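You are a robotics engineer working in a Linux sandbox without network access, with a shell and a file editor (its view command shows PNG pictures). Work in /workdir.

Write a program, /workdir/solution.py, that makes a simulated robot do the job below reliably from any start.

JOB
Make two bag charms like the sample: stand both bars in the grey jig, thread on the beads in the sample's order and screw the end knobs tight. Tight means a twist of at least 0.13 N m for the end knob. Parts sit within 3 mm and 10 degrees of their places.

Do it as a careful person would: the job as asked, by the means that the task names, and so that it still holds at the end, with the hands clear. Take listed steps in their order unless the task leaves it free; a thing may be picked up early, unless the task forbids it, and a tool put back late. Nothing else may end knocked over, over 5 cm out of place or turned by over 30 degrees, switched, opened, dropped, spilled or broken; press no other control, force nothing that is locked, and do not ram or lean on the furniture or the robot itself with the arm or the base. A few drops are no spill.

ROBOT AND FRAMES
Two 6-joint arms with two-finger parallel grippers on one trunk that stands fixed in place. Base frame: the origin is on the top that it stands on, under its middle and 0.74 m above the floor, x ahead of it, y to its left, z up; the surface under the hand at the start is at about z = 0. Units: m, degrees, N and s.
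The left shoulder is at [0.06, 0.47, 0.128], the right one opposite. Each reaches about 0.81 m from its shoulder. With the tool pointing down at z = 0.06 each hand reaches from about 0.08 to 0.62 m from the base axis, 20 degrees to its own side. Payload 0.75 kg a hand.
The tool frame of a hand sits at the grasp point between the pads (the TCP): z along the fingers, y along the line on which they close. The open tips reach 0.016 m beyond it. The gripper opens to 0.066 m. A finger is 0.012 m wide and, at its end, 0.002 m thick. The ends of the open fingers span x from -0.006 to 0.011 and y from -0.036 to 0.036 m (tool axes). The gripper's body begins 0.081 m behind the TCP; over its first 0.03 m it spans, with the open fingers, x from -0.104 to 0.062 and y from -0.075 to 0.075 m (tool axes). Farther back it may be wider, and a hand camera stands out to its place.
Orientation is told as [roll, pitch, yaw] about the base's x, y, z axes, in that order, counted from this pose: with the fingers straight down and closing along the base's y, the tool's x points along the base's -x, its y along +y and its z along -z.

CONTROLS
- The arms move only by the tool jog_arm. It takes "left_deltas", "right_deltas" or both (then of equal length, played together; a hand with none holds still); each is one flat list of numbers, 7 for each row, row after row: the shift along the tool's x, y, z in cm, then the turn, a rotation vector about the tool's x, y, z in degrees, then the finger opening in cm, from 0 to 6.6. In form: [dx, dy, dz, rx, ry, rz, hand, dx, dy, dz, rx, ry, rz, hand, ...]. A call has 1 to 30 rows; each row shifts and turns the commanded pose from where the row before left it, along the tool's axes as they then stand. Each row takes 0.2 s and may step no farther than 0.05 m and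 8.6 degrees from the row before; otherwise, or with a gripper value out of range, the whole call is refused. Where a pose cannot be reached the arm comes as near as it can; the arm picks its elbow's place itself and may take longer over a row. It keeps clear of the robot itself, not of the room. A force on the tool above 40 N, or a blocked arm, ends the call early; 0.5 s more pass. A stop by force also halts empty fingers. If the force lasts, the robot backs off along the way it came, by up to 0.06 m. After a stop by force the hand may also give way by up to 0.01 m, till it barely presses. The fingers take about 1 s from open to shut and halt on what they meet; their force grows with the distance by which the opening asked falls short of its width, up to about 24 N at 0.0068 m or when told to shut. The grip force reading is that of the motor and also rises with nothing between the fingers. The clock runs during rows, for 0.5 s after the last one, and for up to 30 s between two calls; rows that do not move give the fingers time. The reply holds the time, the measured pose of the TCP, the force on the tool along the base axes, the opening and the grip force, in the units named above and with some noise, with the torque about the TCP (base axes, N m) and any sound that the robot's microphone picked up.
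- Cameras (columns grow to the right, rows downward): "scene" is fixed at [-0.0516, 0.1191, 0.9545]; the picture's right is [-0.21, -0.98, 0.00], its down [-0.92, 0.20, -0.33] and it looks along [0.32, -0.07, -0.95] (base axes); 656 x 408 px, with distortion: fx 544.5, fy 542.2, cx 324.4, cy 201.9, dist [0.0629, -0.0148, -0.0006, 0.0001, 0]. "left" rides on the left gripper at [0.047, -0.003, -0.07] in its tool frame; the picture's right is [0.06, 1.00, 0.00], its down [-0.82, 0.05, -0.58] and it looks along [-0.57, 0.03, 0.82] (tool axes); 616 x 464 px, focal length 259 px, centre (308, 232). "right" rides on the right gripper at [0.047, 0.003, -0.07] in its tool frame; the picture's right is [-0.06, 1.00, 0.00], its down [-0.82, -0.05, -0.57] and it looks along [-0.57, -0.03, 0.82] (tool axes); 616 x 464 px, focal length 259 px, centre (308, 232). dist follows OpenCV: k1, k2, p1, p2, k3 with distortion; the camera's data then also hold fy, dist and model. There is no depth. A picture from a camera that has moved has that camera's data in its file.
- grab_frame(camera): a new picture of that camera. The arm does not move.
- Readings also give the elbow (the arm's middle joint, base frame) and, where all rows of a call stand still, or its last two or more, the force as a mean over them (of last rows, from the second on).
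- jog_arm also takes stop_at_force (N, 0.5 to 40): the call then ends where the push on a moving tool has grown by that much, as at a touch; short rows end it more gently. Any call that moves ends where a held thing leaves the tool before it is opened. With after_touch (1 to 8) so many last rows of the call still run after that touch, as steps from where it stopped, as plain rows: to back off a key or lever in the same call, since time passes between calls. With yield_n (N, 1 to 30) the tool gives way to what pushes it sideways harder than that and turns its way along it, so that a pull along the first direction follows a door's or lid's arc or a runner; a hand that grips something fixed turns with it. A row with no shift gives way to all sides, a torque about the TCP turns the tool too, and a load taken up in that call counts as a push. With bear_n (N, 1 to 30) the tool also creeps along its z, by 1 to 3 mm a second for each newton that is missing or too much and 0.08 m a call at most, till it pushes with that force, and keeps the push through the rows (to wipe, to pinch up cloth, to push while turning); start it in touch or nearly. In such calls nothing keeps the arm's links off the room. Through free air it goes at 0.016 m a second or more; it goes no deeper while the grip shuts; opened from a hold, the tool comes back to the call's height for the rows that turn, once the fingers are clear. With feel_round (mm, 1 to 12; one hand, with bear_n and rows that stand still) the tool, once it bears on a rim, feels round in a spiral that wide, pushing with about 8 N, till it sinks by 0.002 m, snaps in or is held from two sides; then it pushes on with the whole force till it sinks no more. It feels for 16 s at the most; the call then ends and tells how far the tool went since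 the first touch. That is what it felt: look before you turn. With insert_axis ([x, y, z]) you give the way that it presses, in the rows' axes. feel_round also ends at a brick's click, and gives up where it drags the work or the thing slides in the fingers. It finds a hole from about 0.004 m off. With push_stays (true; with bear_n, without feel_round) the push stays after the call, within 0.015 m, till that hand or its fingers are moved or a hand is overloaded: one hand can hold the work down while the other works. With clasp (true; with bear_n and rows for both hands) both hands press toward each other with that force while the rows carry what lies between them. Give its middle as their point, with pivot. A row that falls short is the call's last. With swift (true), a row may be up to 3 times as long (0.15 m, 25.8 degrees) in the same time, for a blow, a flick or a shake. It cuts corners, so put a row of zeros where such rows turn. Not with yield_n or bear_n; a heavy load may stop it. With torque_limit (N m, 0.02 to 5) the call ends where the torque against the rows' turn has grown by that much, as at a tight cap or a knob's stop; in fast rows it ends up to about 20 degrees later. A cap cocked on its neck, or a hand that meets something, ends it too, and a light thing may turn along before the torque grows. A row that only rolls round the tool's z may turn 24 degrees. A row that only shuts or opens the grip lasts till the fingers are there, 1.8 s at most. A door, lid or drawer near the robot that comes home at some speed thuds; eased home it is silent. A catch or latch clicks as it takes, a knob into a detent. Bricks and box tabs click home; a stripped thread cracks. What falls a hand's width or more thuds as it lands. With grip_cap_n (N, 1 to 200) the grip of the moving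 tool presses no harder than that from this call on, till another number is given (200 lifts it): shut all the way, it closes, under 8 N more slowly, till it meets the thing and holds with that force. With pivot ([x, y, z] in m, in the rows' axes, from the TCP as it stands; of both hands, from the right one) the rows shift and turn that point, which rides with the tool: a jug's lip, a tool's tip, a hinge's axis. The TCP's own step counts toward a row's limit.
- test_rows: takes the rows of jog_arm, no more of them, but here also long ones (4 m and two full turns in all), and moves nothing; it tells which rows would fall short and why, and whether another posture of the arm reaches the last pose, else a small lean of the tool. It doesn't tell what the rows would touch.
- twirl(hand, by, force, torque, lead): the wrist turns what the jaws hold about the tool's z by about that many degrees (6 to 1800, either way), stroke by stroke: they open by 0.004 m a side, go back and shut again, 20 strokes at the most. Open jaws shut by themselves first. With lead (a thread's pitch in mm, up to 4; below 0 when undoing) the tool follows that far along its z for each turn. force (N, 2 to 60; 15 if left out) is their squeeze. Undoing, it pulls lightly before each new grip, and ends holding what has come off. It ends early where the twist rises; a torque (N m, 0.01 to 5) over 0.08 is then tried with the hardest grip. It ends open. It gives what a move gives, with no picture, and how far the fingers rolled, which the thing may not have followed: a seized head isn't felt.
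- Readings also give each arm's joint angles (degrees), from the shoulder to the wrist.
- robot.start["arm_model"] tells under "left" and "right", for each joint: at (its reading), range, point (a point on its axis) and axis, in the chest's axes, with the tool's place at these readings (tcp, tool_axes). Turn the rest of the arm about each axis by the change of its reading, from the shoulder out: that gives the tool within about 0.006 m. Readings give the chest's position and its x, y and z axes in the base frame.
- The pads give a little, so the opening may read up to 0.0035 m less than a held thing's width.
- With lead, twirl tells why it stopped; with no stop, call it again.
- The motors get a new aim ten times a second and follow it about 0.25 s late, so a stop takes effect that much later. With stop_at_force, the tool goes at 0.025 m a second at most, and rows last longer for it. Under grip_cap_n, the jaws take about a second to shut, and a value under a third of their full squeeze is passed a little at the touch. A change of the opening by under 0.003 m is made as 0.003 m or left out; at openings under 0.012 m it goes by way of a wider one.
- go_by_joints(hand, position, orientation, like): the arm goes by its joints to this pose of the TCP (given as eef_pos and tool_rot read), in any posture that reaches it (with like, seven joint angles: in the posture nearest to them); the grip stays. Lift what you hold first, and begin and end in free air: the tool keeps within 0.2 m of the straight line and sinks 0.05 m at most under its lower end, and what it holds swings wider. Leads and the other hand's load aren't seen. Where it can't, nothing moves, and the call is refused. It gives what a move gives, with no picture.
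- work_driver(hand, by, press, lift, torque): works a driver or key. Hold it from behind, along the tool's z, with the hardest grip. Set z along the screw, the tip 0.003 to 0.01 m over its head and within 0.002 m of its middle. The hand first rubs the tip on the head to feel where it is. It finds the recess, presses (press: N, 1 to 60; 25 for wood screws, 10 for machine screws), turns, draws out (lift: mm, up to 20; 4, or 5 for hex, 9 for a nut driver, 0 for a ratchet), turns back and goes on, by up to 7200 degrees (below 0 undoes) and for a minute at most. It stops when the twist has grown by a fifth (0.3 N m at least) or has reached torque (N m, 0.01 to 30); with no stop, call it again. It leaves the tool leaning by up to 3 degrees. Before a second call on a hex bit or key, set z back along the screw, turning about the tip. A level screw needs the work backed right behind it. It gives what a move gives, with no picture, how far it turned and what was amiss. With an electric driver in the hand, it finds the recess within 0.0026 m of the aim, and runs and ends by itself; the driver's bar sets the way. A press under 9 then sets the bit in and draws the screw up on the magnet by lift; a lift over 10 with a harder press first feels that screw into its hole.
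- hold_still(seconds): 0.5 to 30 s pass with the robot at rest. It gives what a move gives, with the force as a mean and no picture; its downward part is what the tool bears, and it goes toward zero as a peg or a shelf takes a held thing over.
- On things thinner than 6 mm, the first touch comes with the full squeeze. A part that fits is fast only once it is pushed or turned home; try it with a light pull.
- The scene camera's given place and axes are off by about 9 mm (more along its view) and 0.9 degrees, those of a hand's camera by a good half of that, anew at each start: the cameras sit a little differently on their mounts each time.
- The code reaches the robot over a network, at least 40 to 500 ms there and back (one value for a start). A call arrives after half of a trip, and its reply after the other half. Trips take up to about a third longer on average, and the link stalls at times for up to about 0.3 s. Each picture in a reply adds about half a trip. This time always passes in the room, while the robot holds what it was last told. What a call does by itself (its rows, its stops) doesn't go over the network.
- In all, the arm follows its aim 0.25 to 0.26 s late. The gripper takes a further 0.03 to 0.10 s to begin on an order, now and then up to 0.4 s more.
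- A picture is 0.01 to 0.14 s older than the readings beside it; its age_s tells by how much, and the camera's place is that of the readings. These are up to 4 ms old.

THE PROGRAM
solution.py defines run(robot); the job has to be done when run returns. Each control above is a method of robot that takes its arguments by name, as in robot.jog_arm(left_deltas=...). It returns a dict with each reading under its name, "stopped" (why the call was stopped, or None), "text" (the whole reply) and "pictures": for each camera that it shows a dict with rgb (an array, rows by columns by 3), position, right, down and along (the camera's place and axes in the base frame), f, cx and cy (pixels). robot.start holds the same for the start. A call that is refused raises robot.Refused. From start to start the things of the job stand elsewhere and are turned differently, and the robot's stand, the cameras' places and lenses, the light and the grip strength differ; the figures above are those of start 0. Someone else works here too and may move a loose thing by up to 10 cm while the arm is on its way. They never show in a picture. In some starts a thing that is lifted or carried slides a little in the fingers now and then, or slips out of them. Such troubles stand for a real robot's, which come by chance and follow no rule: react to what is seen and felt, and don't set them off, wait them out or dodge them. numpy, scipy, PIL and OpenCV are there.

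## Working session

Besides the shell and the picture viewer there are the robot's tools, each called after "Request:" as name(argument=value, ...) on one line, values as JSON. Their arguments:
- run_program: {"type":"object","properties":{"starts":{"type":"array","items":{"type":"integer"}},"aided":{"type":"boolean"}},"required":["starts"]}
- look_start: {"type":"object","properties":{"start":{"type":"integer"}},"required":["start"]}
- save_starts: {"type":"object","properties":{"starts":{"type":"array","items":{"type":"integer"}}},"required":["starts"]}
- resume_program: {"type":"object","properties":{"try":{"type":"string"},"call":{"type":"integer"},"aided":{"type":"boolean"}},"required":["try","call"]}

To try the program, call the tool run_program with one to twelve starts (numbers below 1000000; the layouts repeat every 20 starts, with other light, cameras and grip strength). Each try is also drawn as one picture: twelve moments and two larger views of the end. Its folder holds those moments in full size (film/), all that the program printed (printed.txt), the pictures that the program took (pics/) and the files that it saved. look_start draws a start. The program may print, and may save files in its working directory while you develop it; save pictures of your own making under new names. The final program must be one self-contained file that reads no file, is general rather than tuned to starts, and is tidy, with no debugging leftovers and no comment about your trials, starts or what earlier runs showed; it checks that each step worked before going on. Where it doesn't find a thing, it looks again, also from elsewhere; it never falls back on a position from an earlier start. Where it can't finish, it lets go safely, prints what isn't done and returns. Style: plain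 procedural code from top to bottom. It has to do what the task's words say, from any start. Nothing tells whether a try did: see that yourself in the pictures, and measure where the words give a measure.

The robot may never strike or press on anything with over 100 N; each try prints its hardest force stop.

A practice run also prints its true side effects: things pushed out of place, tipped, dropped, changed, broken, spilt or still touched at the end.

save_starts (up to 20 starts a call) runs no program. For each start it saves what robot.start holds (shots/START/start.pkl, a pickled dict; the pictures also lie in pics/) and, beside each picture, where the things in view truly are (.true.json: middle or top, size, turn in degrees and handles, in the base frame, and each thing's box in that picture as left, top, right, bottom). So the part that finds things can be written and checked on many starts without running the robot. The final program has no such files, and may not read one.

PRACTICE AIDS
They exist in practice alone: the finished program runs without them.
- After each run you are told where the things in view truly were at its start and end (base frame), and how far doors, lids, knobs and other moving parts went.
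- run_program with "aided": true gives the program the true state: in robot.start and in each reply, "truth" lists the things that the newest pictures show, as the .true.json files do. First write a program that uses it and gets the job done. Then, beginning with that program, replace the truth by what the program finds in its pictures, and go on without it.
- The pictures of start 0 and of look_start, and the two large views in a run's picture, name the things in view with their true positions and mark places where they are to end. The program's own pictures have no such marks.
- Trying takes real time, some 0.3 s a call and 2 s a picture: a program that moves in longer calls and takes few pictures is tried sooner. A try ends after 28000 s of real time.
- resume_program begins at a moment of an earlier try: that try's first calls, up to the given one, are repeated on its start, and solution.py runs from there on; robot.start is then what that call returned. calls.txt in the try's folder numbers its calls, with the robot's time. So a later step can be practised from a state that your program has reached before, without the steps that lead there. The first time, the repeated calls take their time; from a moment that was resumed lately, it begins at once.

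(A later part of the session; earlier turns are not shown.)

```bash
cd /workdir && cat src/e_calib.py src/f_room.py src/g_bars.py
```

```text
# ---------------------------------------------------------------- looking around

def camera_on(arm, point, axes, distance, sight=(-0.25, 0, 0.97)):
    """The tool's pose from which its camera sees the point well clear of the fingers."""
    return pose(point - axes @ (unit(np.array(sight)) * distance + arm.mount[:3, 3]), axes)


def look_from_above(arm, place):
    """A picture of this place on the table, taken from above everything that stands on it."""
    point = np.array([place[0], place[1], 0.0])
    outward = heading(point - arm.points[1])
    for lean in np.arange(-10, 50, 5) * DEG:
        for distance in np.arange(0.26, 0.45, 0.02):
            goal = camera_on(arm, point, tool_axes(outward, lean), distance)
            if lowest_point(goal, hand_boxes(OPEN)) > SKY:
                break
        if joints_for(arm, goal) is not None:
            travel(arm, goal)
            break
    return look(arm)


def search(arm, finder, near):
    """Look at the places round the given one, the nearest first. Gives what the finder finds, or None."""
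    places = [np.array([x, y]) for x in (0.12, 0.26, 0.4) for y in arm.side * np.array([-0.05, 0.1, 0.26])]
    for place in [near[:2]] + sorted(places, key=lambda place: np.linalg.norm(place - near[:2])):
        found = finder(look_from_above(arm, place))
        if found is not None:
            return found
    return None


def locate(arm, finder, near, what):
    found = search(arm, finder, near)
    if found is None:
        raise Trouble(f"{what} is not to be seen")
    return found


# ---------------------------------------------------------------- calibrating an arm

def calibration_poses(arm, jig, count, generator):
    """Poses that show the jig and differ as much as they can."""
    outward = heading(jig[:3, 3] - arm.points[1])
    poses, angles = [], []
    while len(poses) < 60:
        tilt = rotation(UP * outward) @ (generator.uniform([-22, -40, 0], [22, 25, 0]) * DEG)
        axes = rotation(tilt) @ tool_axes(outward + generator.uniform(-100, 100) * DEG)
        sight = [generator.uniform(-0.3, -0.1), generator.uniform(-0.3, 0.3), 1]
        goal = camera_on(arm, jig[:3, 3], axes, generator.uniform(0.2, 0.36), sight)
        steep = (axes @ unit(np.array(sight)))[2] < -np.cos(42 * DEG)
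        if steep and goal[0, 3] > 0.13 and lowest_point(goal, hand_boxes(OPEN)) > SKY:
            joints = joints_for(arm, goal)
            if joints is not None and joints[2] > 25 * DEG:
                poses.append(goal)
                angles.append(joints * [2, 2, 1.5, 1.5, 1.5, 0.6])
    angles = np.array(angles)
    chosen = [int(np.argmax(angles[:, 5]))]
    while len(chosen) < count:
        chosen.append(int(np.linalg.norm(angles[:, None] - angles[chosen], axis=2).min(axis=1).argmax()))
    chosen.sort(key=lambda k: angles[k, 5])
    return [poses[k] for k in chosen]


def sighting(view, fit):
    """What one picture tells: where the jig lies before the camera, and how much each number weighs."""
    doubt = np.linalg.inv(fit.knowledge + np.eye(6)) + np.diag(np.square([0.25 * MM] * 3 + [0.1 * DEG] * 3))
    return SimpleNamespace(view=view, seen=inverse(view.camera) @ fit.pose,
                           weights=np.linalg.cholesky(np.linalg.inv(doubt)).T)


def sighting_miss(arm, item, jig):
    found = tool_pose(arm, item.view.joints) @ arm.mount @ item.seen
    return item.weights @ difference(found, jig if found[:3, 0] @ jig[:3, 0] > 0 else jig @ flat_pose(0, 0, np.pi))


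def fit_arm(arm, sightings, jig, jig_doubt):
    """Find the errors of the joints, the camera's mount and the arm's foot that explain all sightings."""
    spread = np.r_[np.radians([3, 1, 1, 5, 2, 2]), [5 * MM] * 3, [0.6 * DEG] * 3, [5 * MM] * 3, [0.4 * DEG] * 3,
                   jig_doubt, jig_doubt, 8 * jig_doubt]

    def adopt(numbers):
        errors = numbers * spread
        arm.offsets, arm.mount, arm.base = errors[:6], arm.told_mount @ nudge(errors[6:12]), nudge(errors[12:18])
        return jig @ flat_pose(*errors[18:])

    def misses(numbers):
        moved = adopt(numbers)
        each = [sighting_miss(arm, item, moved) for item in sightings]
        return np.concatenate([miss / (1 + miss @ miss / 25) ** 0.3 for miss in each] + [numbers])

    jig = adopt(least_squares(misses, np.zeros(21), method="lm").x)
    for item in sightings:
        place_view(item.view)
    return jig


def calibrate(arm, jig=None):
    """Learn where the hand and its camera truly are by looking at the jig from many sides."""
    rough = np.array([0.03, 0.03, 0.02, 4 * DEG, 4 * DEG, 0.1])
    close = np.array([2 * MM] * 3 + [0.7 * DEG] * 3)
    generator = np.random.default_rng(0)
    for attempt in range(3):
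        seen = locate(arm, lambda view: find_jig(view, rough), WORK_MIDDLE if jig is None else jig[:3, 3], "the jig")
        seen = level(seen.pose, JIG_SIZE[2])
        known = jig is not None and np.linalg.norm(seen[:3, 3] - jig[:3, 3]) < 0.06 and attempt == 0
        views = []
        for goal in calibration_poses(arm, seen, 10, generator):
            travel(arm, goal)
            views.append(look(arm))
        fits = [(view, find_jig(view, rough)) for view in views]
        sightings = [sighting(view, fit) for view, fit in fits if fit is not None]
        if len(sightings) < 6:
            continue
        found = fit_arm(arm, sightings, jig if known else seen, 0.3 * MM if known else 50 * MM)
        fits = [(view, fit_jig(view, found, close, (3, 2, 2))) for view in views]
        sightings = [sighting(view, fit) for view, fit in fits if fit.score > 0.7]
        if len(sightings) >= 8:
            return fit_arm(arm, sightings, found, 0.3 * MM if known else 50 * MM), views
    raise Trouble(f"the {arm.name} arm cannot be calibrated")


# ---------------------------------------------------------------- what stands where

def update_room(job):
    """Put everything that the hands must keep clear of into the room."""
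    room = job.room
    room.clear()
    room["fixed"] = job.fixed
    room["sample stand"] = np.vstack([block_points(job.sample, SAMPLE_SIZE),
                                      block_points(job.sample, PLATE_SIZE, (PLATE_PLACE, 0))])
    room["sample"] = post_points(apply(job.sample, SAMPLE_STACK), 10 * MM, 0.13)
    room["jig"] = block_points(job.jig, JIG_SIZE)
    room["holder"] = block_points(job.holder, HOLDER_SIZE)
    for k in range(2):
        if job.in_holder[k]:
            room["waiting", k] = post_points(holder_slot(job, k)[:3, 3], 2 * MM, HOLDER_SIZE[2] + BAR_HEIGHT)
        if job.charms[k].standing:
            room["charm", k] = post_points(jig_slot(job, k)[:3, 3], 9 * MM, JIG_SIZE[2] + BAR_HEIGHT + 7 * MM)
    for thing in job.loose:
        room[id(thing)] = post_points(thing.pose[:3, 3], 8 * MM, thing.pose[2, 3] + 7 * MM)


def holder_slot(job, k):
    return job.holder @ pose([HOLDER_PLACES[k], 0, 0])


def jig_slot(job, k):
    return job.jig @ pose([SLOT_PLACES[k], 0, 0])


def open_slots(job):
    return [place for place, charm in zip(SLOT_PLACES, job.charms) if not charm.standing]


def other_woodwork(views, known):
    """Points in the air that lie on wood in every picture that shows them, apart from the known things."""
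    spans = np.arange(-0.05, 0.62, 0.012), np.arange(-0.56, 0.1, 0.012), np.arange(0.03, 0.175, 0.02)
    points = np.stack(np.meshgrid(*spans), axis=-1).reshape(-1, 3)
    wooden, bare = np.zeros(len(points)), np.zeros(len(points))
    for view in views:
        pixels = project(view, points)
        sight = unit(points - view.camera[:3, 3])
        shown = in_picture(view, pixels) & (sight[:, 2] < -0.45) & (sight @ view.camera[:3, 2] > 0)
        columns, rows = np.round(pixels[shown]).astype(int).T
        wood = cv2.dilate(np.uint8(view.warmth > 0.12), np.ones((5, 5), np.uint8))[rows, columns]
        wooden[shown] += view.free[rows, columns] * wood
        bare[shown] += view.free[rows, columns] * (1 - wood)
    solid = ((wooden >= 2) & (bare <= 0.2 * wooden)).reshape(len(spans[1]), len(spans[0]), -1)
    pieces = ndimage.label(np.logical_and.accumulate(solid, axis=2), np.ones((3, 3, 3)))[0].ravel()
    points = points[(pieces > 0) & (np.bincount(pieces)[pieces] > 8)]
    return points[np.linalg.norm(points[:, None, :2] - np.array(known)[:, :2], axis=2).min(axis=1) > 0.085]


def note_things(job, view):
    """Replace what is known of the beads and knobs in this picture's field by what it shows."""
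    eye = view.camera[:3, 3]
    taken = obstacles(job.room, "jig", "sample stand", *map(id, job.loose))

    def plainly_seen(thing):
        place = thing.pose[:3, 3]
        pixel = project(view, place)
        beside = np.linalg.norm(np.cross(taken - eye, unit(place - eye)), axis=1)
        return (in_picture(view, pixel, 15) and sample(view.free, pixel + circle(eye, 10.0, 0)[0][:, :2]).min() > 0
                and unit(place - eye)[2] < -0.7 and beside[taken[:, 2] > 0.015].min() > 9 * MM)

    seen = [thing for thing in things_in(view) if abs(thing.pose[1, 3]) < WORK_HALF_WIDTH and plainly_seen(thing)]
    job.loose = seen + [thing for thing in job.loose if not plainly_seen(thing)
                        and all(np.linalg.norm(thing.pose[:3, 3] - new.pose[:3, 3]) > 15 * MM for new in seen)]
    update_room(job)


def forget(job, thing):
    job.loose = [other for other in job.loose if other is not thing]
    update_room(job)


def read_sample(job):
    """Look at the sample from the front and name its beads from the bottom up."""
    arm = job.right
    foot = apply(job.sample, SAMPLE_STACK)
    arm.grip = OPEN
    for side in (0, 25 * DEG, -25 * DEG, 45 * DEG, -45 * DEG):
        options = []
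        for lean in np.radians([0, 10, 20, 30]):
            for slant in np.radians([45, 52, 60]):
                for distance in (0.15, 0.18, 0.22):
                    axes = tool_axes(heading(job.sample[:3, 0]) + side, lean)
                    sight = [-np.sin(slant - lean), 0, np.cos(slant - lean)]
                    options.append(SimpleNamespace(poses=[camera_on(arm, foot + UP * 0.03, axes, distance, sight)],
                                                   cost=abs(slant - 55 * DEG) * 3 + distance * 10 - lean))
        option = choose(arm, options, OPEN + 0.02)
        if option is None:
            continue
        travel(arm, option.poses[0])
        view = look(arm)
        order, sure = max((read_stack(view, foot + UP * rise * MM, BEADS_ON_A_BAR) for rise in (0, -1.5, 1.5, -3, 3)),
                          key=lambda reading: reading[1])
        say('sample', order, sure)  # dev
        if sure > 0.7:
            return order
    raise Trouble("the beads of the sample cannot be made out")


def survey(job):
    """Calibrate the right arm, and find the things that stand up from the table."""
    arm = job.right
    job.jig, views = calibrate(arm)
    show_cal(arm)  # dev

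    def remembering(finder):
        def find(view):
            views.append(view)
            return finder(view)
        return find

    def first_seen(finder, place):
        seen = [frame for frame in map(finder, views) if frame is not None]
        return seen[-1][:3, 3] if seen else np.array(place)

    job.holder = locate(arm, remembering(find_holder), first_seen(find_holder, [0.25, -0.17, 0]), "the bar holder")
    job.sample = locate(arm, remembering(find_sample), first_seen(find_sample, [0.42, -0.05, 0]), "the sample")
    views += [look_from_above(arm, np.array([x, -0.3])) for x in (0.36, 0.18)]
    wood = other_woodwork(views, [job.holder[:3, 3], job.sample[:3, 3]])
    job.fixed = np.vstack([wood, post_points(np.zeros(3), 0.03, 0.5), post_points(np.zeros(3), 0.055, 0.08)])
    update_room(job)
    for view in views:
        note_things(job, view)
    say('wood', len(wood), show_loose(job))  # dev
    arm.room_floor = 0.02


def jig_in_place(job, view):
    """Measure the jig from close by. Its height is known, so what the picture says of it corrects the arm."""
    spread = np.array([4 * MM, 4 * MM, 1.5 * MM, 0.25 * DEG, 0.25 * DEG, 2 * DEG])
    fit = fit_jig(view, job.jig, spread, (8, 5, 3, 2, 2), open_slots(job))
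    say('  jig %.2f n%d' % (fit.score, fit.good.sum()), difference(job.jig, fit.pose) * ([1000] * 3 + [57.3] * 3))  # dev
    if fit.score < 0.6 or fit.good.sum() < 20:
        return False
    view.arm.base = shifted(view.arm.base, UP * (JIG_SIZE[2] - fit.pose[2, 3]))
    place_view(view)
    job.jig = level(fit.pose, JIG_SIZE[2])
    update_room(job)
    return True


def facing_like(frame, earlier):
    """A block's frame, turned by half a turn if that is nearer to how it stood."""
    return frame if frame[:3, 0] @ earlier[:3, 0] > 0 else frame @ flat_pose(0, 0, np.pi)


def find_jig_again(job, arm):
    spread = np.array([10 * MM, 10 * MM, 2 * MM, 0.5 * DEG, 0.5 * DEG, 10 * DEG])
    fit = locate(arm, lambda view: find_jig(view, spread, open_slots(job)), job.jig[:3, 3], "the jig")
    job.jig = facing_like(level(fit.pose, JIG_SIZE[2]), job.jig)
    update_room(job)


# ---------------------------------------------------------------- standing the bars

def turn_from_outward(arm, frame):
    return abs(wrap(heading(frame[:3, 1]) - np.pi / 2 - heading(frame[:3, 3] - arm.points[1])))


def find_holder_again(job, arm):
    job.holder = facing_like(locate(arm, find_holder, job.holder[:3, 3], "the bar holder"), job.holder)
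    update_room(job)


def standing_plan(job, arm, held, spare=8 * MM):
    """The best way to stand a bar that is held like this in the farthest free slot, or None."""
    k = max((k for k, charm in enumerate(job.charms) if not charm.standing),
            key=lambda k: np.linalg.norm(jig_slot(job, k)[:3, 3] - arm.points[1]))
    goals = {turn: jig_slot(job, k) @ flat_pose(0, 0, turn) @ inverse(held) for turn in (0, np.pi)}
    options = [SimpleNamespace(cost=0.2 * turn_from_outward(arm, goal), poses=[goal, shifted(goal, UP * 0.06)],
                               k=k, turn=turn) for turn, goal in goals.items()]
    return choose(arm, options, BAR_OPENING, "jig", spare=spare)


def drawing_plan(job, arm):
    """The best grip on a bar in the holder with which the hand also reaches the jig, or None.

    An upright hand whose pads lie along the tab is the most exact; a leaning one reaches farther.
    """
    grips = []
    for turn in np.arange(0, 360, 30) * DEG:
        for lean in np.array([0, 15, 30]) * DEG:
            for higher in (0, 1):
                grip = pose(UP * (BAR_GRIP + higher * 14 * MM), tool_axes(turn, lean))
                onward = standing_plan(job, arm, inverse(grip))
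                if onward is not None:
                    grips.append((grip, onward.cost + 2 * higher + 4 * abs(np.sin(turn)) + 12 * lean))
    plans = []
    for k in np.flatnonzero(job.in_holder):
        options = [SimpleNamespace(cost=cost + 0.2 * turn_from_outward(arm, holder_slot(job, k) @ grip), k=k, grip=grip,
                                   poses=[holder_slot(job, k) @ shifted(grip, UP * rise) for rise in (0, 0.06)])
                   for grip, cost in grips]
        plans.append(choose(arm, options, BAR_OPENING, ("waiting", k), "holder"))
    return cheapest(plans)


def take_bar(job, arm):
    """Draw a bar out of the holder. Gives its pose in the tool's frame."""
    if not any(job.in_holder):
        job.in_holder = [True, True]
    pick = drawing_plan(job, arm)
    if pick is None:
        find_holder_again(job, arm)
        find_jig_again(job, arm)
        raise Trouble("the hand cannot bring a bar from the holder to the jig")
    say('BAR PLAN cost %.1f' % pick.cost, 'height %.0f turn %.0f lean %.0f' % (pick.grip[2, 3] / MM, heading(pick.grip[:3, 1]) / DEG - 90, np.arccos(-pick.grip[2, 2]) / DEG))  # dev

    def over_bar(rise):
        return holder_slot(job, pick.k) @ shifted(pick.grip, UP * rise)

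    arm.grip = BAR_OPENING
    travel(arm, raised(arm, over_bar(0), HOLDER_SIZE[2] + 120 * MM))
    spread = np.array([4 * MM, 4 * MM, 1.5 * MM, 0.25 * DEG, 0.25 * DEG, 5 * DEG])
    for rise in (22 * MM, 5 * MM):
        view = look(arm)
        fit = fit_block(view, HOLDER_SIZE, job.holder, spread, (8, 5, 3, 2))
        say('holder %.2f' % fit.score, difference(job.holder, fit.pose) * ([1000] * 3 + [57.3] * 3), bar_shows(view, holder_slot(job, pick.k), 15 * MM))  # dev
        if fit.score < 0.7:
            find_holder_again(job, arm)
            raise Trouble("the bar holder has moved")
        job.holder = level(fit.pose, fit.pose[2, 3])
        move(arm, over_bar(rise))
    move(arm, over_bar(0))
    settle(arm, over_bar(0), 1.2 * MM, 4)
    rep(arm, over_bar(0), 'bar grasp')  # dev
    set_grip(arm, 0)
    if not 1.2 * MM < arm.width < 6 * MM:
        job.in_holder[pick.k] = bar_shows(view, holder_slot(job, pick.k), 15 * MM)
        raise Trouble("the fingers have not closed on a bar")
    held = inverse(tool_pose(arm)) @ holder_slot(job, pick.k)
    held[1, 3] = 0
    arm.holding, arm.source = "bar", tool_pose(arm)
    job.in_holder[pick.k] = False
    update_room(job)
    lower(arm, over_bar, (8 * MM, 20 * MM, 50 * MM))
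    return held


def measure_held_bar(view, held):
    """The pose of the bar in the tool's frame, as the picture shows it.

    The collar gives a line of sight. The bar is put on that line at its old height, unless its tip shows a slide.
    """
    bar, side = view.tool @ held, view.tool[:3, 1]
    sight = unit(bar[:3, 3] - view.camera[:3, 3])
    shifts = grid(np.cross(sight, side), 8 * MM, side, 2.5 * MM, 0.2 * MM)
    shift = gold_shift(view, collar_outline, bar[:3, 3], shifts, 0.2)
    if shift is None:
        return held
    down = (bar[:3, 3] + shift - view.camera[:3, 3]) / (view.camera[2, 3] - bar[2, 3] - shift[2])
    bar = shifted(bar, shift + down * shift[2])
    shifts = grid(down, 16 * MM, side, 2.5 * MM, 0.3 * MM) + down * 8 * MM
    slide = gold_shift(view, tip_outline, apply(bar, UP * BAR_HEIGHT), shifts, 0.4)
    if slide is not None and abs(slide[2]) > 3 * MM:
        bar = shifted(bar, -down * slide[2])
    say('  held bar', difference(view.tool @ held, bar)[:3] / MM)  # dev
    return inverse(view.tool) @ bar


def stand_bar(job, arm, held):
    """Put the held bar into a free slot of the jig."""
    for _ in range(6):
        put = standing_plan(job, arm, held) or standing_plan(job, arm, held, 2 * MM)
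        if put is None:
            raise Trouble("the jig's slot is out of reach")

        def over_slot(rise):
            return jig_slot(job, put.k) @ flat_pose(0, 0, put.turn, rise) @ inverse(held)

        travel(arm, over_slot(60 * MM), 45 * MM)
        view = look(arm)
        held = measure_held_bar(view, held)
        if not jig_in_place(job, view):
            find_jig_again(job, arm)
            continue
        lower(arm, over_slot, (35 * MM, 26 * MM))
        jig_in_place(job, look(arm))
        if seat_bar(arm, over_slot):
            break
        lift(arm, 25 * MM)
    else:
        raise Trouble("a bar does not go into its slot")
    relax(arm)
    set_grip(arm, BAR_OPENING)
    move(arm, over_slot(10 * MM))
    lift(arm, 0.14 - tool_pose(arm)[2, 3])
    charm = job.charms[put.k]
    charm.standing = True
    view = look(arm)
    jig_in_place(job, view)
    charm.standing = bar_shows(view, jig_slot(job, put.k), 15 * MM)
    update_room(job)
    if not charm.standing:
        raise Trouble("a bar does not stand in the jig")


def seat_bar(arm, over_slot):
    """Lower the bar's tab into the slot, feeling round for it if it lands on the rim. Tells whether it is in."""
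    try:
        lower(arm, over_slot, np.array([22, 19, 17, 14, 11]) * MM)
        rep(arm, over_slot(11 * MM), ' in')  # dev
        if miss_of(arm, over_slot(0))[2] > 13.5 * MM:
            send_rows(arm, [np.zeros(6)] * 3, bear_n=4, feel_round=3, insert_axis=(-tool_pose(arm)[2, :3]).tolist())
            arm.lead = np.zeros(6)
        else:
            lower(arm, over_slot, (5 * MM, -1 * MM))
    except Dropped:
        return True
    rep(arm, over_slot(0), 'bar in')  # dev
    return miss_of(arm, over_slot(0))[2] < 7 * MM


def move_bar(job):
    arm = bring_out(job, job.right)
    stand_bar(job, arm, take_bar(job, arm))
```

```bash
cd /workdir && cat src/h_pick.py src/i_thread.py src/j_job.py; cat dev/hooks.py; cat lint.py off.py
```

```text
# ---------------------------------------------------------------- taking a bead or a knob

def grasp_of(thing, yaw, lean):
    """The tool's pose at which the pads hold the thing by its middle, with their lowest corner off the floor."""
    over = min(KINDS[thing.kind][1] / 2 - 2.6 * MM, 5 * MM)
    slope, side = np.tan(max(abs(lean), 1e-6)), np.copysign(1, lean)
    inside = (min(over / slope, PAD_WIDTH / np.cos(lean) - over * slope) - over * slope) / 2
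    corner = thing.pose[:3, 3] - rotation(UP * yaw) @ [side * inside, 0, over]
    return pose(corner, tool_axes(yaw, lean)) @ pose([-side * PAD_WIDTH / 2, 0, -FINGERTIP])


def opening_for(kind):
    return 2 * KINDS[kind][0] + 12 * MM


def grasp_plan(arm, thing, leans):
    """The best way for this arm to take the thing with one of these leans, or None."""
    options = []
    for lean, cost in leans.items():
        for yaw, off in yaws_from(arm, thing.pose[:3, 3]):
            grasp = grasp_of(thing, yaw, lean)
            options.append(SimpleNamespace(cost=cost + 0.3 * off, poses=[grasp, shifted(grasp, UP * 0.04)],
                                           arm=arm, thing=thing, yaw=yaw, lean=lean))
    return choose(arm, options, opening_for(thing.kind), id(thing))


def measure_thing(view, thing, reach, sights):
    """Measure a thing that lies within this reach of where it was seen, and tell whether it does.

    Its height comes from where this line of sight crosses the earlier ones.
    """
    spread = np.r_[3 * MM, 3 * MM, 2 * MM, [0.01 * DEG] * 3]
    fit = fit_round(view, thing.kind, thing.pose, grid(np.eye(3)[0], reach, np.eye(3)[1], reach), spread)
    say('  ', thing.kind, 'fit %.2f c%.2f s%.2f' % (fit.score, fit.colour, fit.strength), (fit.pose[:3, 3] - thing.pose[:3, 3]) / MM, truth_of(view, thing))  # dev
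    if fit.score < 0.3 or fit.colour < 0.4 or fit.strength < 0.42:
        return False
    eye = view.camera[:3, 3]
    line = unit(fit.pose[:3, 3] - eye)
    sights.append((np.eye(3) - np.outer(line, line), eye))
    weights = sights[:1] + [(across / len(sights[1:]), start) for across, start in sights[1:]]
    weights.append((np.diag([0, 0, 0.02]), UP * thing.height))
    crossing = np.linalg.solve(sum(across for across, _ in weights), sum(across @ start for across, start in weights))
    height = np.clip(crossing[2], thing.height - 7 * MM, thing.height + 7 * MM)
    thing.pose = pose(eye + line * (height - eye[2]) / line[2], thing.pose[:3, :3])
    say('      dz %.1f size dz %.1f' % ((height - thing.height) / MM, (fit.pose[2, 3] - thing.height) / MM))  # dev
    return True


def pick_up(job, plan):
    """Take a bead or a knob as planned. Gives its pose in the tool's frame, or None if it is not there."""
    arm, thing, sights = plan.arm, plan.thing, []

    def over_thing(rise):
        return shifted(grasp_of(thing, plan.yaw, plan.lean), UP * rise)

    arm.grip = opening_for(thing.kind)
    shifts = np.array([[38, 0, 50], [45, 0, 85], [0, 45, 50], [0, -45, 50], [20, 0, 45], [0, 0, 45]]) * MM
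    first = choose(arm, [SimpleNamespace(cost=cost, poses=[over_thing(0) @ pose(-shift)])
                         for cost, shift in enumerate(shifts)], arm.grip)
    travel(arm, over_thing(40 * MM) if first is None else first.poses[0])
    if not measure_thing(look(arm), thing, 12 * MM, sights):
        return None
    move(arm, over_thing(32 * MM), over_thing(16 * MM))
    for tolerance in np.array([0, 1.7, 2, 2.5, 3]) * MM:
        view = look(arm)
        if not measure_thing(view, thing, 5 * MM, sights):
            break
        rep(arm, over_thing(0), ' grasp')  # dev
        if np.abs(miss_of(arm, over_thing(0))).max() < tolerance:
            return close_on(job, arm, view, plan)
        lower(arm, over_thing, [0] if tolerance else [5 * MM, 0])
    lift(arm, 40 * MM)
    return None


def close_on(job, arm, view, plan):
    """Grip the thing between the open fingers and lift it. Gives its pose in the tool's frame."""
    held = inverse(view.tool) @ pose(plan.thing.pose[:3, 3], rotation(UP * plan.yaw))
    held[1, 3] = 0
    set_grip(arm, 0)
    arm.holding, arm.source = plan.thing.kind, view.tool
    forget(job, plan.thing)
    lift(arm, 35 * MM)
    return measure_held(look(arm), held)


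def measure_held(view, held):
    """The pose of the held bead or knob in the tool's frame, as the picture shows it.

    The picture tells the line of sight to the thing well and its distance badly. So the thing is put on that
    line, at the nearest point; if that is far off, at the point that a slide up or down would lead to.
    """
    kind, guess = view.arm.holding, view.tool @ held
    shifts = grid(UP, 9 * MM, view.tool[:3, 1], 1.5 * MM, 0.3 * MM)
    fit = fit_round(view, kind, guess, shifts, np.r_[2 * MM, 1 * MM, 2 * MM, np.array([0.01, 3, 0.01]) * DEG])
    if fit.score < 0.4:
        say('  held ?? %.2f' % fit.score)  # dev
        return held
    sight, change = unit(fit.pose[:3, 3] - view.camera[:3, 3]), fit.pose[:3, 3] - guess[:3, 3]
    slid = abs(np.cross(change, sight) @ view.tool[:3, 1]) > 1.6 * MM
    weighted = sight * [1, 1, 0.06 if slid else 1]
    change = change - sight * (change @ weighted) / (sight @ weighted)
    say('  held%s %.2f c%.2f s%.2f w %.1f' % (' SLID' * int(slid), fit.score, fit.colour, fit.strength, view.grip / MM), held[:3, 3] / MM, guess[:3, :3].T @ change / MM, 'fit', difference(view.tool @ held, fit.pose)[[0, 1, 2, 4]] * [1000, 1000, 1000, 57.3], truth_in_hand(view, kind))  # dev
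    return pose(apply(inverse(view.tool), guess[:3, 3] + change), held[:3, :3])


def fetch(job, k, kind):
    """Take a thing of this kind with an arm that can bring it to this bar. Gives its pose in the tool's frame."""
    arms = [job.right, job.left] if kind == "knob" else [job.left, job.right]
    near = np.array([0.28, arms[0].side * 0.2, 0])

    def best_plan():
        things = [thing for thing in job.loose if thing.kind == kind]
        for arm in arms if things else []:
            leans = leans_at_bar(job, arm, k, kind)
            plan = cheapest(grasp_plan(arm, thing, leans) for thing in things)
            if plan is not None:
                return plan
        return None

    def plan_after(view):
        note_things(job, view)
        return best_plan()

    plan = best_plan()
    for _ in range(6):
        for arm in arms:
            if plan is None:
                bring_out(job, arm)
                arm.grip = OPEN
                plan = search(arm, plan_after, near)
        if plan is None:
            raise Trouble(f"no {kind} part is to be seen within reach")
        bring_out(job, plan.arm)
        held = pick_up(job, plan)
        if held is not None:
            return held
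        say('NOT PICKED', kind)  # dev
        forget(job, plan.thing)
        near, plan = plan.thing.pose[:3, 3], None
    raise Trouble(f"a {kind} part cannot be picked up")


# ---------------------------------------------------------------- threading

def tip_of(job, k):
    return apply(jig_slot(job, k), [0, 0, BAR_HEIGHT])


def over_tip(tip, kind, held, yaw, rise):
    """The tool's pose at which the held thing is upright, with its underside so far above the bar's tip."""
    return pose(tip + UP * (KINDS[kind][1] / 2 + rise), rotation(UP * yaw)) @ inverse(held)


def plain_grip(lean=0.0):
    return pose([0, 0, 11 * MM], tool_axes(0, lean).T)


def threading_plan(job, arm, k, kind, held, spare=8 * MM):
    """The best heading for the hand at the bar, or None."""
    tip = tip_of(job, k)
    options = [SimpleNamespace(cost=0.3 * off, yaw=yaw,
                               poses=[over_tip(tip, kind, held, yaw, rise) for rise in (32 * MM, -24 * MM)])
               for yaw, off in yaws_from(arm, tip)]
    return choose(arm, options, 30 * MM, ("charm", k), "jig", spare=spare)


def leans_at_bar(job, arm, k, kind):
    """The leans of the hand at which it can bring a thing to this bar, each with its cost."""
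    plans = {lean: threading_plan(job, arm, k, kind, plain_grip(lean)) for lean in LEANS}
    return {lean: plan.cost + 5 * abs(lean) for lean, plan in plans.items() if plan is not None}


def look_at_bar(job, arm, k, kind, held, rise):
    """Hover over the bar and measure the jig from there. Gives the picture and the hand's heading."""
    for _ in range(3):
        plan = threading_plan(job, arm, k, kind, held) or threading_plan(job, arm, k, kind, held, 3 * MM)
        if plan is None:
            raise Trouble("a bar is out of reach")
        hover = over_tip(tip_of(job, k) + rotation(UP * plan.yaw) @ [2 * MM, 0, 0], kind, held, plan.yaw, rise)
        travel(arm, hover, 5 * MM)
        settle(arm, hover, 2 * MM, 2)
        view = look(arm)
        if jig_in_place(job, view):
            return view, plan.yaw
        find_jig_again(job, arm)
    raise Trouble("the jig cannot be measured")


def slide_on(arm, goal, deepest):
    """Lower the held thing in short steps until something bears it. Gives its depth under the bar's tip."""
    free, width = 3.5, arm.width
    for rise in np.array([19, 12, 8, 5, 2.5, 0, -2.5, -5, -8, -12, -19]) * MM:
        if rise < -deepest or miss_of(arm, goal(rise))[2] < 1.5 * MM:
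            continue
        move(arm, goal(rise))
        rep(arm, goal(rise), ' at %.1f' % (rise / MM))  # dev
        if rise > 6 * MM:
            free = max(free, arm.force[2])
        elif arm.force[2] > free + 3.5 or arm.width < width - 0.6 * MM or miss_of(arm, goal(rise))[2] > 6.5 * MM:
            break
    return -miss_of(arm, goal(0))[2]


def set_on_bar(job, arm, k, held):
    """Lower the held thing over the bar's tip, let go of it and lift the hand."""
    kind = arm.holding
    deepest, enough = (9 * MM, 3.2 * MM) if kind == "knob" else (20 * MM, 8 * MM)
    around = grid(np.eye(3)[0], 5 * MM, np.eye(3)[1], 5 * MM, 0.2 * MM)
    for ahead, aside in np.array([[0, 0], [0, 0], [1.5, 0], [-1.5, 0], [0, 0], [0, 1.3], [0, -1.3], [3, 0], [-3, 0]]):
        view, yaw = look_at_bar(job, arm, k, kind, held, 30 * MM)
        held = measure_held(view, held)
        shift = gold_shift(view, tip_outline, tip_of(job, k), around, 0.46)
        tip = tip_of(job, k) + (0 if shift is None else shift)
        say('  AIM', np.round(apply(view.tool, held[:3, 3]) - tip, 5).tolist(), 'yaw %.0f' % (yaw / DEG))  # dev
        aim = tip + rotation(UP * yaw) @ [ahead * MM, aside * MM, 0]
        if slide_on(arm, lambda rise: over_tip(aim, kind, held, yaw, rise), deepest) > enough:
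            relax(arm)
            set_grip(arm, opening_for(kind))
            lift(arm, deepest + 25 * MM)
            return
        say('MISSED', kind)  # dev
        lift(arm, 15 * MM)
    raise Trouble(f"a {kind} part does not go onto its bar")


def load_bar(job, k, kind):
    """Bring a part to the bar, unless one was let go there and has not been looked at yet."""
    charm = job.charms[k]
    if charm.last_grip is None:
        held = fetch(job, k, kind)
        try:
            set_on_bar(job, job.working, k, held)
        except Dropped:
            say('DROPPED', kind, tool_pose(job.working)[:3, 3] / MM)  # dev
            clear_hand(job.working)
        charm.last_grip = held


def stack_top(job, k, count):
    """The point on which the next bead lies, after so many have been threaded."""
    return apply(jig_slot(job, k), UP * (COLLAR_HEIGHT + sum(KINDS[bead][1] for bead in job.charms[k].beads[:count])))


def check_standing(job, k, view):
    """Give up unless the picture shows the bar or one of its coloured beads in place."""
    charm = job.charms[k]
    shares = [side_share(view, stack_top(job, k, n), kind) for n, kind in enumerate(charm.beads) if kind != "white"]
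    say('STANDING?', np.round(shares, 2), bar_shows(view, jig_slot(job, k), 50 * MM))  # dev
    if max(shares, default=0) < 0.3 and not bar_shows(view, jig_slot(job, k), 50 * MM):
        charm.standing = False
        raise Hopeless("a bar no longer stands in the jig")


def thread_bead(job, k, kind):
    load_bar(job, k, kind)
    charm = job.charms[k]
    view, _ = look_at_bar(job, job.working, k, kind, charm.last_grip, 26 * MM)
    charm.last_grip = None
    foot = stack_top(job, k, len(charm.beads))
    say('THREADED', kind, '%.2f' % side_share(view, foot, kind))  # dev
    if side_share(view, foot, kind) < 0.45:
        check_standing(job, k, view)
        raise Trouble(f"a {kind} bead has not got onto its bar")
    charm.beads.append(kind)


# ---------------------------------------------------------------- screwing

def knob_depth(charm):
    """How far the knob's underside is below the bar's tip."""
    return THREAD_START + min(charm.turned / (2 * np.pi), THREAD_TURNS) * THREAD_PITCH


def knob_on_bar(job, arm, k):
    """Look for a knob on this bar. Gives the place of the tip inside it, or None."""
    arm.grip = opening_for("knob")
    view, _ = look_at_bar(job, arm, k, "knob", plain_grip(), 26 * MM)
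    rise = UP * (KINDS["knob"][1] / 2 - knob_depth(job.charms[k]))
    fit = fit_round(view, "knob", pose(tip_of(job, k) + rise), grid(np.eye(3)[0], 6 * MM, np.eye(3)[1], 6 * MM),
                    np.r_[3 * MM, 3 * MM, 0.3 * MM, [0.01 * DEG] * 3])
    say('KNOB on bar %.2f c%.2f s%.2f' % (fit.score, fit.colour, fit.strength), (fit.pose[:3, 3] - rise - tip_of(job, k)) / MM)  # dev
    if fit.score > 0.3 and fit.colour > 0.7:
        return fit.pose[:3, 3] - rise
    check_standing(job, k, view)
    return None


def roll(arm, angle, row=20 * DEG, lead=0.0, **options):
    count = int(np.ceil(abs(angle) / row - 0.01)) or 1
    step = np.array([0, 0, lead / (2 * np.pi), 0, 0, 1]) * angle / count
    reply = send_rows(arm, [step] * count, **options)
    if reply["stopped"]:
        arm.lead = np.zeros(6)
    return reply


def around_knob(arm, tip, rise):
    """The upright pose round the knob, with the hand's heading as it is."""
    return over_tip(tip, "knob", plain_grip(), heading(tool_pose(arm)[:3, 1]) - np.pi / 2, rise)


def stroke(arm, charm, tip, middle, angle, row, **options):
    """Take the knob anew, press it down a little and turn it, with the wrist passing this middle angle halfway.

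    Gives the twist at the end, and whether the stroke was cut short.
    """
    roll(arm, middle - angle / 2 - arm.joints[5])
    goal = around_knob(arm, tip, -knob_depth(charm))
    settle(arm, goal, 1.3 * MM, 8)
    rep(arm, goal, ' regrip')  # dev
    set_grip(arm, 0)
    if arm.width < 9 * MM:
        raise Trouble("the fingers have not closed on the knob")
    move(arm, shifted(tool_pose(arm), -UP * 2 * MM))
    start = arm.joints[5]
    reply = roll(arm, angle, row, THREAD_PITCH, **options)
    charm.turned += arm.joints[5] - start
    twist = reply[arm.name + "_torque"][2] if arm.width > 9 * MM else 0.0
    say('   stroke %.1f of %.0f' % ((arm.joints[5] - start) / DEG, angle / DEG), 'Tz', twist, 'w %.1f' % (arm.width / MM), 'STOP' * bool(reply['stopped']), knob_truth(arm))  # dev
    relax(arm)
    set_grip(arm, SCREWING_OPENING)
    return twist, bool(reply["stopped"])


def tighten(arm, charm, tip):
    """Turn the knob on in quick, short strokes. Tells whether it ends tight.

    A pad that slips pushes the knob aside, so each stroke grips it from another side, which centres it again.
    """
    twists = []
    while len(twists) < 15 and (len(twists) < 3 or max(twists[-3:]) >= SNUG):
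        middle = wrap(len(twists) * 144 * DEG) / 2
        twists.append(stroke(arm, charm, tip, middle, 23 * DEG, 23 * DEG)[0])
        if len(twists) >= 5 and np.mean(twists[-4:]) >= SNUG and twists[-1] >= TIGHT:
            say('TIGHTENED turned %.0f' % (charm.turned / DEG), [round(t * 100) for t in twists])  # dev
            return True
    say('TIGHTENED not, turned %.0f' % (charm.turned / DEG), [round(t * 100) for t in twists])  # dev
    return False


def screw_down(arm, charm, tip):
    """Spin the knob down in long strokes until it resists, and tighten it."""
    lower(arm, lambda rise: around_knob(arm, tip, rise - knob_depth(charm)), (12 * MM, 0))
    for _ in range(18):
        twist, cut_short = stroke(arm, charm, tip, 0, 220 * DEG, 15 * DEG, torque_limit=SNUG)
        if (cut_short or twist >= SNUG) and tighten(arm, charm, tip):
            return
    raise Trouble("a knob does not get tight")


def screw_knob(job, k):
    load_bar(job, k, "knob")
    charm = job.charms[k]
    upright = threading_plan(job, job.right, k, "knob", plain_grip())
    arm = bring_out(job, job.left if upright is None else job.right)
    tip = knob_on_bar(job, arm, k)
    if tip is None:
        charm.last_grip, charm.turned = None, 0.0
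        raise Trouble("a knob has not stayed on its bar")
    screw_down(arm, charm, tip)
    lift(arm, 35 * MM)
    if knob_on_bar(job, arm, k) is None:
        raise Trouble("a knob is not to be seen on its bar")
    charm.tight = True


# ---------------------------------------------------------------- the job

def bring_out(job, arm):
    """Give this arm the table to itself."""
    if job.working is not arm:
        park(job.working)
        job.working = arm
    return arm


def clear_hand(arm):
    """Put what the hand holds back where it came from, open the fingers and lift them clear."""
    def over_source(rise):
        return shifted(arm.source, UP * rise)

    if arm.holding:
        try:
            travel(arm, over_source(50 * MM), 45 * MM)
            lower(arm, over_source, (35 * MM, 26 * MM))
            if arm.holding == "bar":
                seat_bar(arm, over_source)
            else:
                lower(arm, over_source, np.array([14, 8, 1]) * MM)
        except Trouble as trouble:
            print(f"While putting a part back: {trouble}.")
    set_grip(arm, max(arm.grip, 30 * MM))
    lift(arm, max(0.16 - tool_pose(arm)[2, 3], 0.01))


def persist(job, step, *arguments):
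    """Try a step until it has worked, but not for ever."""
    for tries_left in reversed(range(6)):
        try:
            return step(job, *arguments)
        except Trouble as trouble:
            say('TROUBLE', step.__name__, trouble, tool_pose(job.working)[:3, 3] / MM)  # dev
            clear_hand(job.working)
            if not tries_left or isinstance(trouble, Hopeless):
                raise
            print(f"Trying again, as {trouble}.")


def prepare_left(job):
    """Calibrate the left arm, and find the beads with it."""
    arm = bring_out(job, job.left)
    job.jig, views = calibrate(arm, job.jig)
    show_cal(arm)  # dev
    arm.room_floor = 0.02
    update_room(job)
    for view in views:
        note_things(job, view)
    beads = [thing.pose[:3, 3] for thing in job.loose if thing.kind != "knob"]
    note_things(job, look_from_above(arm, np.median(beads, axis=0) if beads else np.array([0.28, 0.2])))
    say(show_loose(job))  # dev


def make_charms(job):
    bring_out(job, job.right)
    survey(job)
    order = persist(job, read_sample)
    prepare_left(job)
    for _ in job.charms:
        persist(job, move_bar)
    for k in range(2):
        for kind in order:
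            persist(job, thread_bead, k, kind)
    for k in range(2):
        persist(job, screw_knob, k)


def report(job):
    for number, charm in enumerate(job.charms, 1):
        undone = [words for words, done in (("its bar does not stand in the jig", charm.standing),
                                            ("it lacks beads", len(charm.beads) == BEADS_ON_A_BAR),
                                            ("it has no tight knob", charm.tight)) if not done]
        print(f"Charm {number} is " + ("not done: " + ", ".join(undone) if undone else "done") + ".")


def run(robot):
    robot = Proxy(robot)  # dev
    job = SimpleNamespace(room={}, loose=[], in_holder=[True, True])
    job.left, job.right = make_arm(robot, "left", job.room), make_arm(robot, "right", job.room)
    job.charms = [SimpleNamespace(standing=False, beads=[], last_grip=None, turned=0.0, tight=False) for _ in range(2)]
    job.working = job.left
    DEV.job = job  # dev
    for stage in (make_charms, lambda job: clear_hand(job.working), lambda job: park(job.working)):
        try:
            stage(job)
        except (Trouble, robot.Refused) as trouble:
            print(f"Stopped, as {trouble}.")
    report(job)
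    summary()  # dev


# ================================================================ development hooks
import pickle, time, traceback, inspect
np.set_printoptions(suppress=True, precision=2, linewidth=220)
DEV = SimpleNamespace(views=[], calls=0, t=0.0, truth={}, log=[], start=None)
class Proxy:
    def __init__(s, robot): s.r = robot; s.start = robot.start; s.Refused = robot.Refused; DEV.aided = 'truth' in robot.start
    def __getattr__(s, name):
        def call(**kw):
            reply = getattr(s.r, name)(**kw); DEV.calls += 1
            DEV.t = reply.get('time_s', DEV.t); DEV.reply = reply
            if reply.get('stopped'): log('   [call %d stopped: %s]' % (DEV.calls, reply['stopped'][:150]))
            if odd(reply): log('   [call %d %s]' % (DEV.calls, odd(reply)))
            return reply
        return call
def arm_state(arm): return {k: (list(v) if k == 'whites' else v) for k, v in vars(arm).items() if k not in ('robot', 'room')}
_make_view = make_view
def make_view(arm, picture):
    view = _make_view(arm, picture)
    tag = '/'.join(f.function for f in reversed(inspect.stack(0)[2:6]) if f.function not in ('run', 'dev_run', '<module>', 'job_run', 'look'))
    p = {k: picture[k] for k in ('position', 'right', 'down', 'along', 'f', 'cx', 'cy')}
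    p['png'] = cv2.imencode('.jpg' if False else '.png', np.asarray(picture['rgb']), [cv2.IMWRITE_PNG_COMPRESSION, 1])[1]
    view.index = len(DEV.views); DEV.views.append(1)
    with open('views.pk', 'ab') as f: pickle.dump(dict(picture=p, arm=arm_state(arm), tag=tag, call=DEV.calls, t=DEV.t, truth=DEV.reply.get('truth'), job=job_state()), f)
    return view
def log(line): open('log.txt', 'a').write(line + '\n'); DEV.log.append(line)
def say(*a): log('[%d %.0fs v%d] ' % (DEV.calls, DEV.t, len(DEV.views) - 1) + ' '.join(map(str, a)))
def summary():
    odd = [l for l in DEV.log if any(w in l for w in ('MISSED', 'DROPPED', 'TROUBLE', 'NOT PICKED', 'SLID', 'heard'))]
    for l in odd[:5]: print(l[:70])
    print(len(odd), 'events;', [l[l.index('turned'):] for l in DEV.log if 'TIGHTENED' in l])
def show_cal(arm):
    m = difference(arm.told_mount, arm.mount); b = difference(np.eye(4), arm.base)
    say(arm.name, 'dq', arm.offsets / DEG, 'cam', m[:3] / MM, m[3:] / DEG, 'base', b[:3] / MM, b[3:] / DEG)
def truth(robot, name): return [t for t in robot.start['truth'] if t['name'] == name]
def rep(arm, goal, tag):
    t = tool_pose(arm); d = goal[:3,:3].T @ miss_of(arm, goal); m = miss_of(arm, goal); y = goal[:3, 1]; x = np.cross(y, UP)
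    say(tag, 'miss out/side/up', np.array([m @ x, m @ y, m[2]]) / MM, 'rot', (difference(goal, t)[3:] / DEG).round(1), 'Fz', arm.force[2], 'w %.1f' % (arm.width / MM))
def extra(reply):
    return ' | '.join(l for l in reply['text'].split('\n') if not l.startswith(('left_', 'right_', 'chest', 'time_s')))
def true_things(kind):
    return [t for t in DEV.reply.get('truth') or [] if t['name'].split()[-1] != 'jig' and 'holder' not in t['name'] and kind in t['name'].split()]
def truth_of(view, thing):
    T = true_things(thing.kind)
    if not T: return ''
    t = min(T, key=lambda t: np.linalg.norm(np.array(t['centre']) - thing.pose[:3, 3]))
    return 'true %s tilt %s' % ([round(c * 1000) for c in t['centre']], t['tilt'])
def truth_in_hand(view, kind):
    T = true_things(kind)
    if not T: return ''
    t = min(T, key=lambda t: np.linalg.norm(np.array(t['centre']) - view.tool[:3, 3]))
    return 'true-tool %s tilt %s' % (np.round((np.array(t['centre']) - view.tool[:3, 3]) * 1000), t['tilt'])
def show_loose(job): return ' '.join('%s(%.0f,%.0f,%.0f)' % (t.kind, *t.pose[:3, 3] / MM) for t in job.loose)
def job_state():
    j = getattr(DEV, 'job', None)
    return None if j is None else {k: v for k, v in vars(j).items() if k not in ('left', 'right', 'room', 'working')} | {'working_name': j.working.name}
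def restore(robot, run, index):
    with open('/workdir/runs/' + run + '/views.pk', 'rb') as f: R = [pickle.load(f) for _ in range(index + 1)]
    job = SimpleNamespace(room={}, **R[-1]['job'])
    if not hasattr(job, 'fixed'): job.fixed = post_points(np.zeros(3), 0.03, 0.5)
    for name in ('left', 'right'):
        state = [r['arm'] for r in R if r['arm']['name'] == name]
        arm = SimpleNamespace(robot=robot, room=job.room, **state[-1]) if state else None
        if arm: take_readings(arm, robot.start); arm.holding = getattr(arm, 'holding', None)
        setattr(job, name, arm)
    job.working = getattr(job, getattr(job, 'working_name', 'right')); DEV.job = job; update_room(job)
    return job

def odd(r): return ' '.join(l for l in r['text'].split('\n') if l.startswith('heard'))
def knob_truth(arm):
    if not DEV.aided: return ''
    T = arm.robot.r.grab_frame(camera='right').get('truth') or []; DEV.calls += 1
    return ' '.join('z%d y%d t%s' % (round(t['centre'][2] * 1000), t['yaw'], t['tilt']) for t in T if 'knob' in t['name'] and np.linalg.norm(t['centre'] - tool_pose(arm)[:3, 3]) < 0.04)
def dev_drop(arm):
    if not DEV.aided: return
    T = arm.robot.r.grab_frame(camera='scene').get('truth') or []; DEV.calls += 1
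    say('  lying:', [(t['name'], t['centre'], t['tilt']) for t in T if t['tilt'] > 10])
import ast,builtins,sys
src=open('solution.py').read(); t=ast.parse(src)
defs={n.name for n in t.body if isinstance(n,(ast.FunctionDef,ast.ClassDef))}
for n in t.body:
    if isinstance(n,ast.Assign):
        for x in n.targets: defs|={y.id for y in ast.walk(x) if isinstance(y,ast.Name)}
    if isinstance(n,(ast.Import,ast.ImportFrom)): defs|={(a.asname or a.name).split('.')[0] for a in n.names}
used=set()
for f in t.body:
    loc={y.id for y in ast.walk(f) if isinstance(y,ast.Name) and not isinstance(y.ctx,ast.Load)}|{y.arg for y in ast.walk(f) if isinstance(y,ast.arg)}|{y.name for y in ast.walk(f) if isinstance(y,(ast.FunctionDef,ast.ExceptHandler))}
    for y in ast.walk(f):
        if isinstance(y,ast.Name) and isinstance(y.ctx,ast.Load):
            used.add(y.id)
            if y.id not in loc|defs and not hasattr(builtins,y.id): print('undefined',y.id,y.lineno)
print('unused',defs-used)
print('long',[k+1 for k,l in enumerate(src.split('\n')) if len(l)>120 and not l.endswith('# dev')][:20] if len(sys.argv)>1 else '')
import pickle,glob,time,sys,json
exec(''.join(l for f in sorted(glob.glob('src/[a-y]_*.py')) for l in open(f) if not l.rstrip().endswith('# dev')))
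exec(open('dbg.py').read())
np.set_printoptions(suppress=True,precision=2,linewidth=200)
def raw(run):
    run=glob.glob('runs/'+run+'*')[0] if not run.startswith('runs/') else run
    out=[]
    with open(run+'/views.pk','rb') as f:
        while True:
            try: out.append(pickle.load(f))
            except EOFError: return out
def load(run,idx=None,tag=None,uncal=False):
    R=raw(run); last={r['arm']['name']:r['arm'] for r in R}; V={}
    for k,r in enumerate(R):
        if idx is not None and k not in idx: continue
        if tag is not None and tag not in r['tag']: continue
        a=dict(r['arm']); 
        if not a['offsets'].any() and not uncal:
            for key in('offsets','mount','base'): a[key]=last[a['name']][key]
        a['whites']=list(a['whites'][:-1] if len(a['whites'])<12 else a['whites'])
        arm=SimpleNamespace(**a,room={}); p=dict(r['picture']); p['rgb']=cv2.imdecode(p['png'],1)
        v=make_view(arm,p); v.tag=r['tag']; v.index=k; v.call=r['call']; v.truth=r['truth']; v.raw=p['rgb']; v.t=r['t']; v.job=SimpleNamespace(**r['job']) if r.get('job') else None; V[k]=v
    return V
def bgr(v): return np.ascontiguousarray(v.raw[:,:,::-1])
def shown(v): return np.clip(v.rgb*190,0,255).astype(np.uint8)[:,:,::-1].copy()
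def crop(v,c,half,scale,im=None,pts=(),col=(0,255,0)):
    im=bgr(v) if im is None else im; hx,hy=(half,half) if np.isscalar(half) else half
    x0,y0=int(np.clip(c[0]-hx,0,616-2*hx)),int(np.clip(c[1]-hy,0,464-2*hy))
    o=cv2.resize(im[y0:y0+2*hy,x0:x0+2*hx],None,fx=scale,fy=scale,interpolation=cv2.INTER_CUBIC)
    if o.ndim==2: o=cv2.cvtColor(o,cv2.COLOR_GRAY2BGR)
    for k,p in enumerate(pts): cv2.circle(o,tuple(np.round(((np.array(p)-[x0,y0]+0.5)*scale-0.5)*16).astype(int)),16,col if isinstance(col,tuple) else col[k],-1,cv2.LINE_AA,4)
    return o
if __name__=='__main__':
    run=sys.argv[1]
    if len(sys.argv)==2:
        for k,r in enumerate(raw(run)): print(k,r['call'],r['arm']['name'],r['tag'])
    else:
        nc=int(sys.argv[2]); sc=float(sys.argv[3]); idx=[]
        for a in sys.argv[4:]: idx+=list(range(int(a.split('-')[0]),int(a.split('-')[-1])+1))
        V=load(run,idx); tile([cv2.resize(bgr(V[k]),None,fx=sc,fy=sc,interpolation=cv2.INTER_AREA) for k in idx if k in V],nc,labels=['%d c%d %s'%(k,V[k].call,V[k].tag[-30:]) for k in idx if k in V])
def tri(obs):
    A=np.zeros((3,3));b=np.zeros(3)
    for v,p in obs:
        d=sight_lines(v,np.array(p,float)); M=np.eye(3)-np.outer(d,d); A+=M; b+=M@v.camera[:3,3]
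    return np.linalg.solve(A,b)
```

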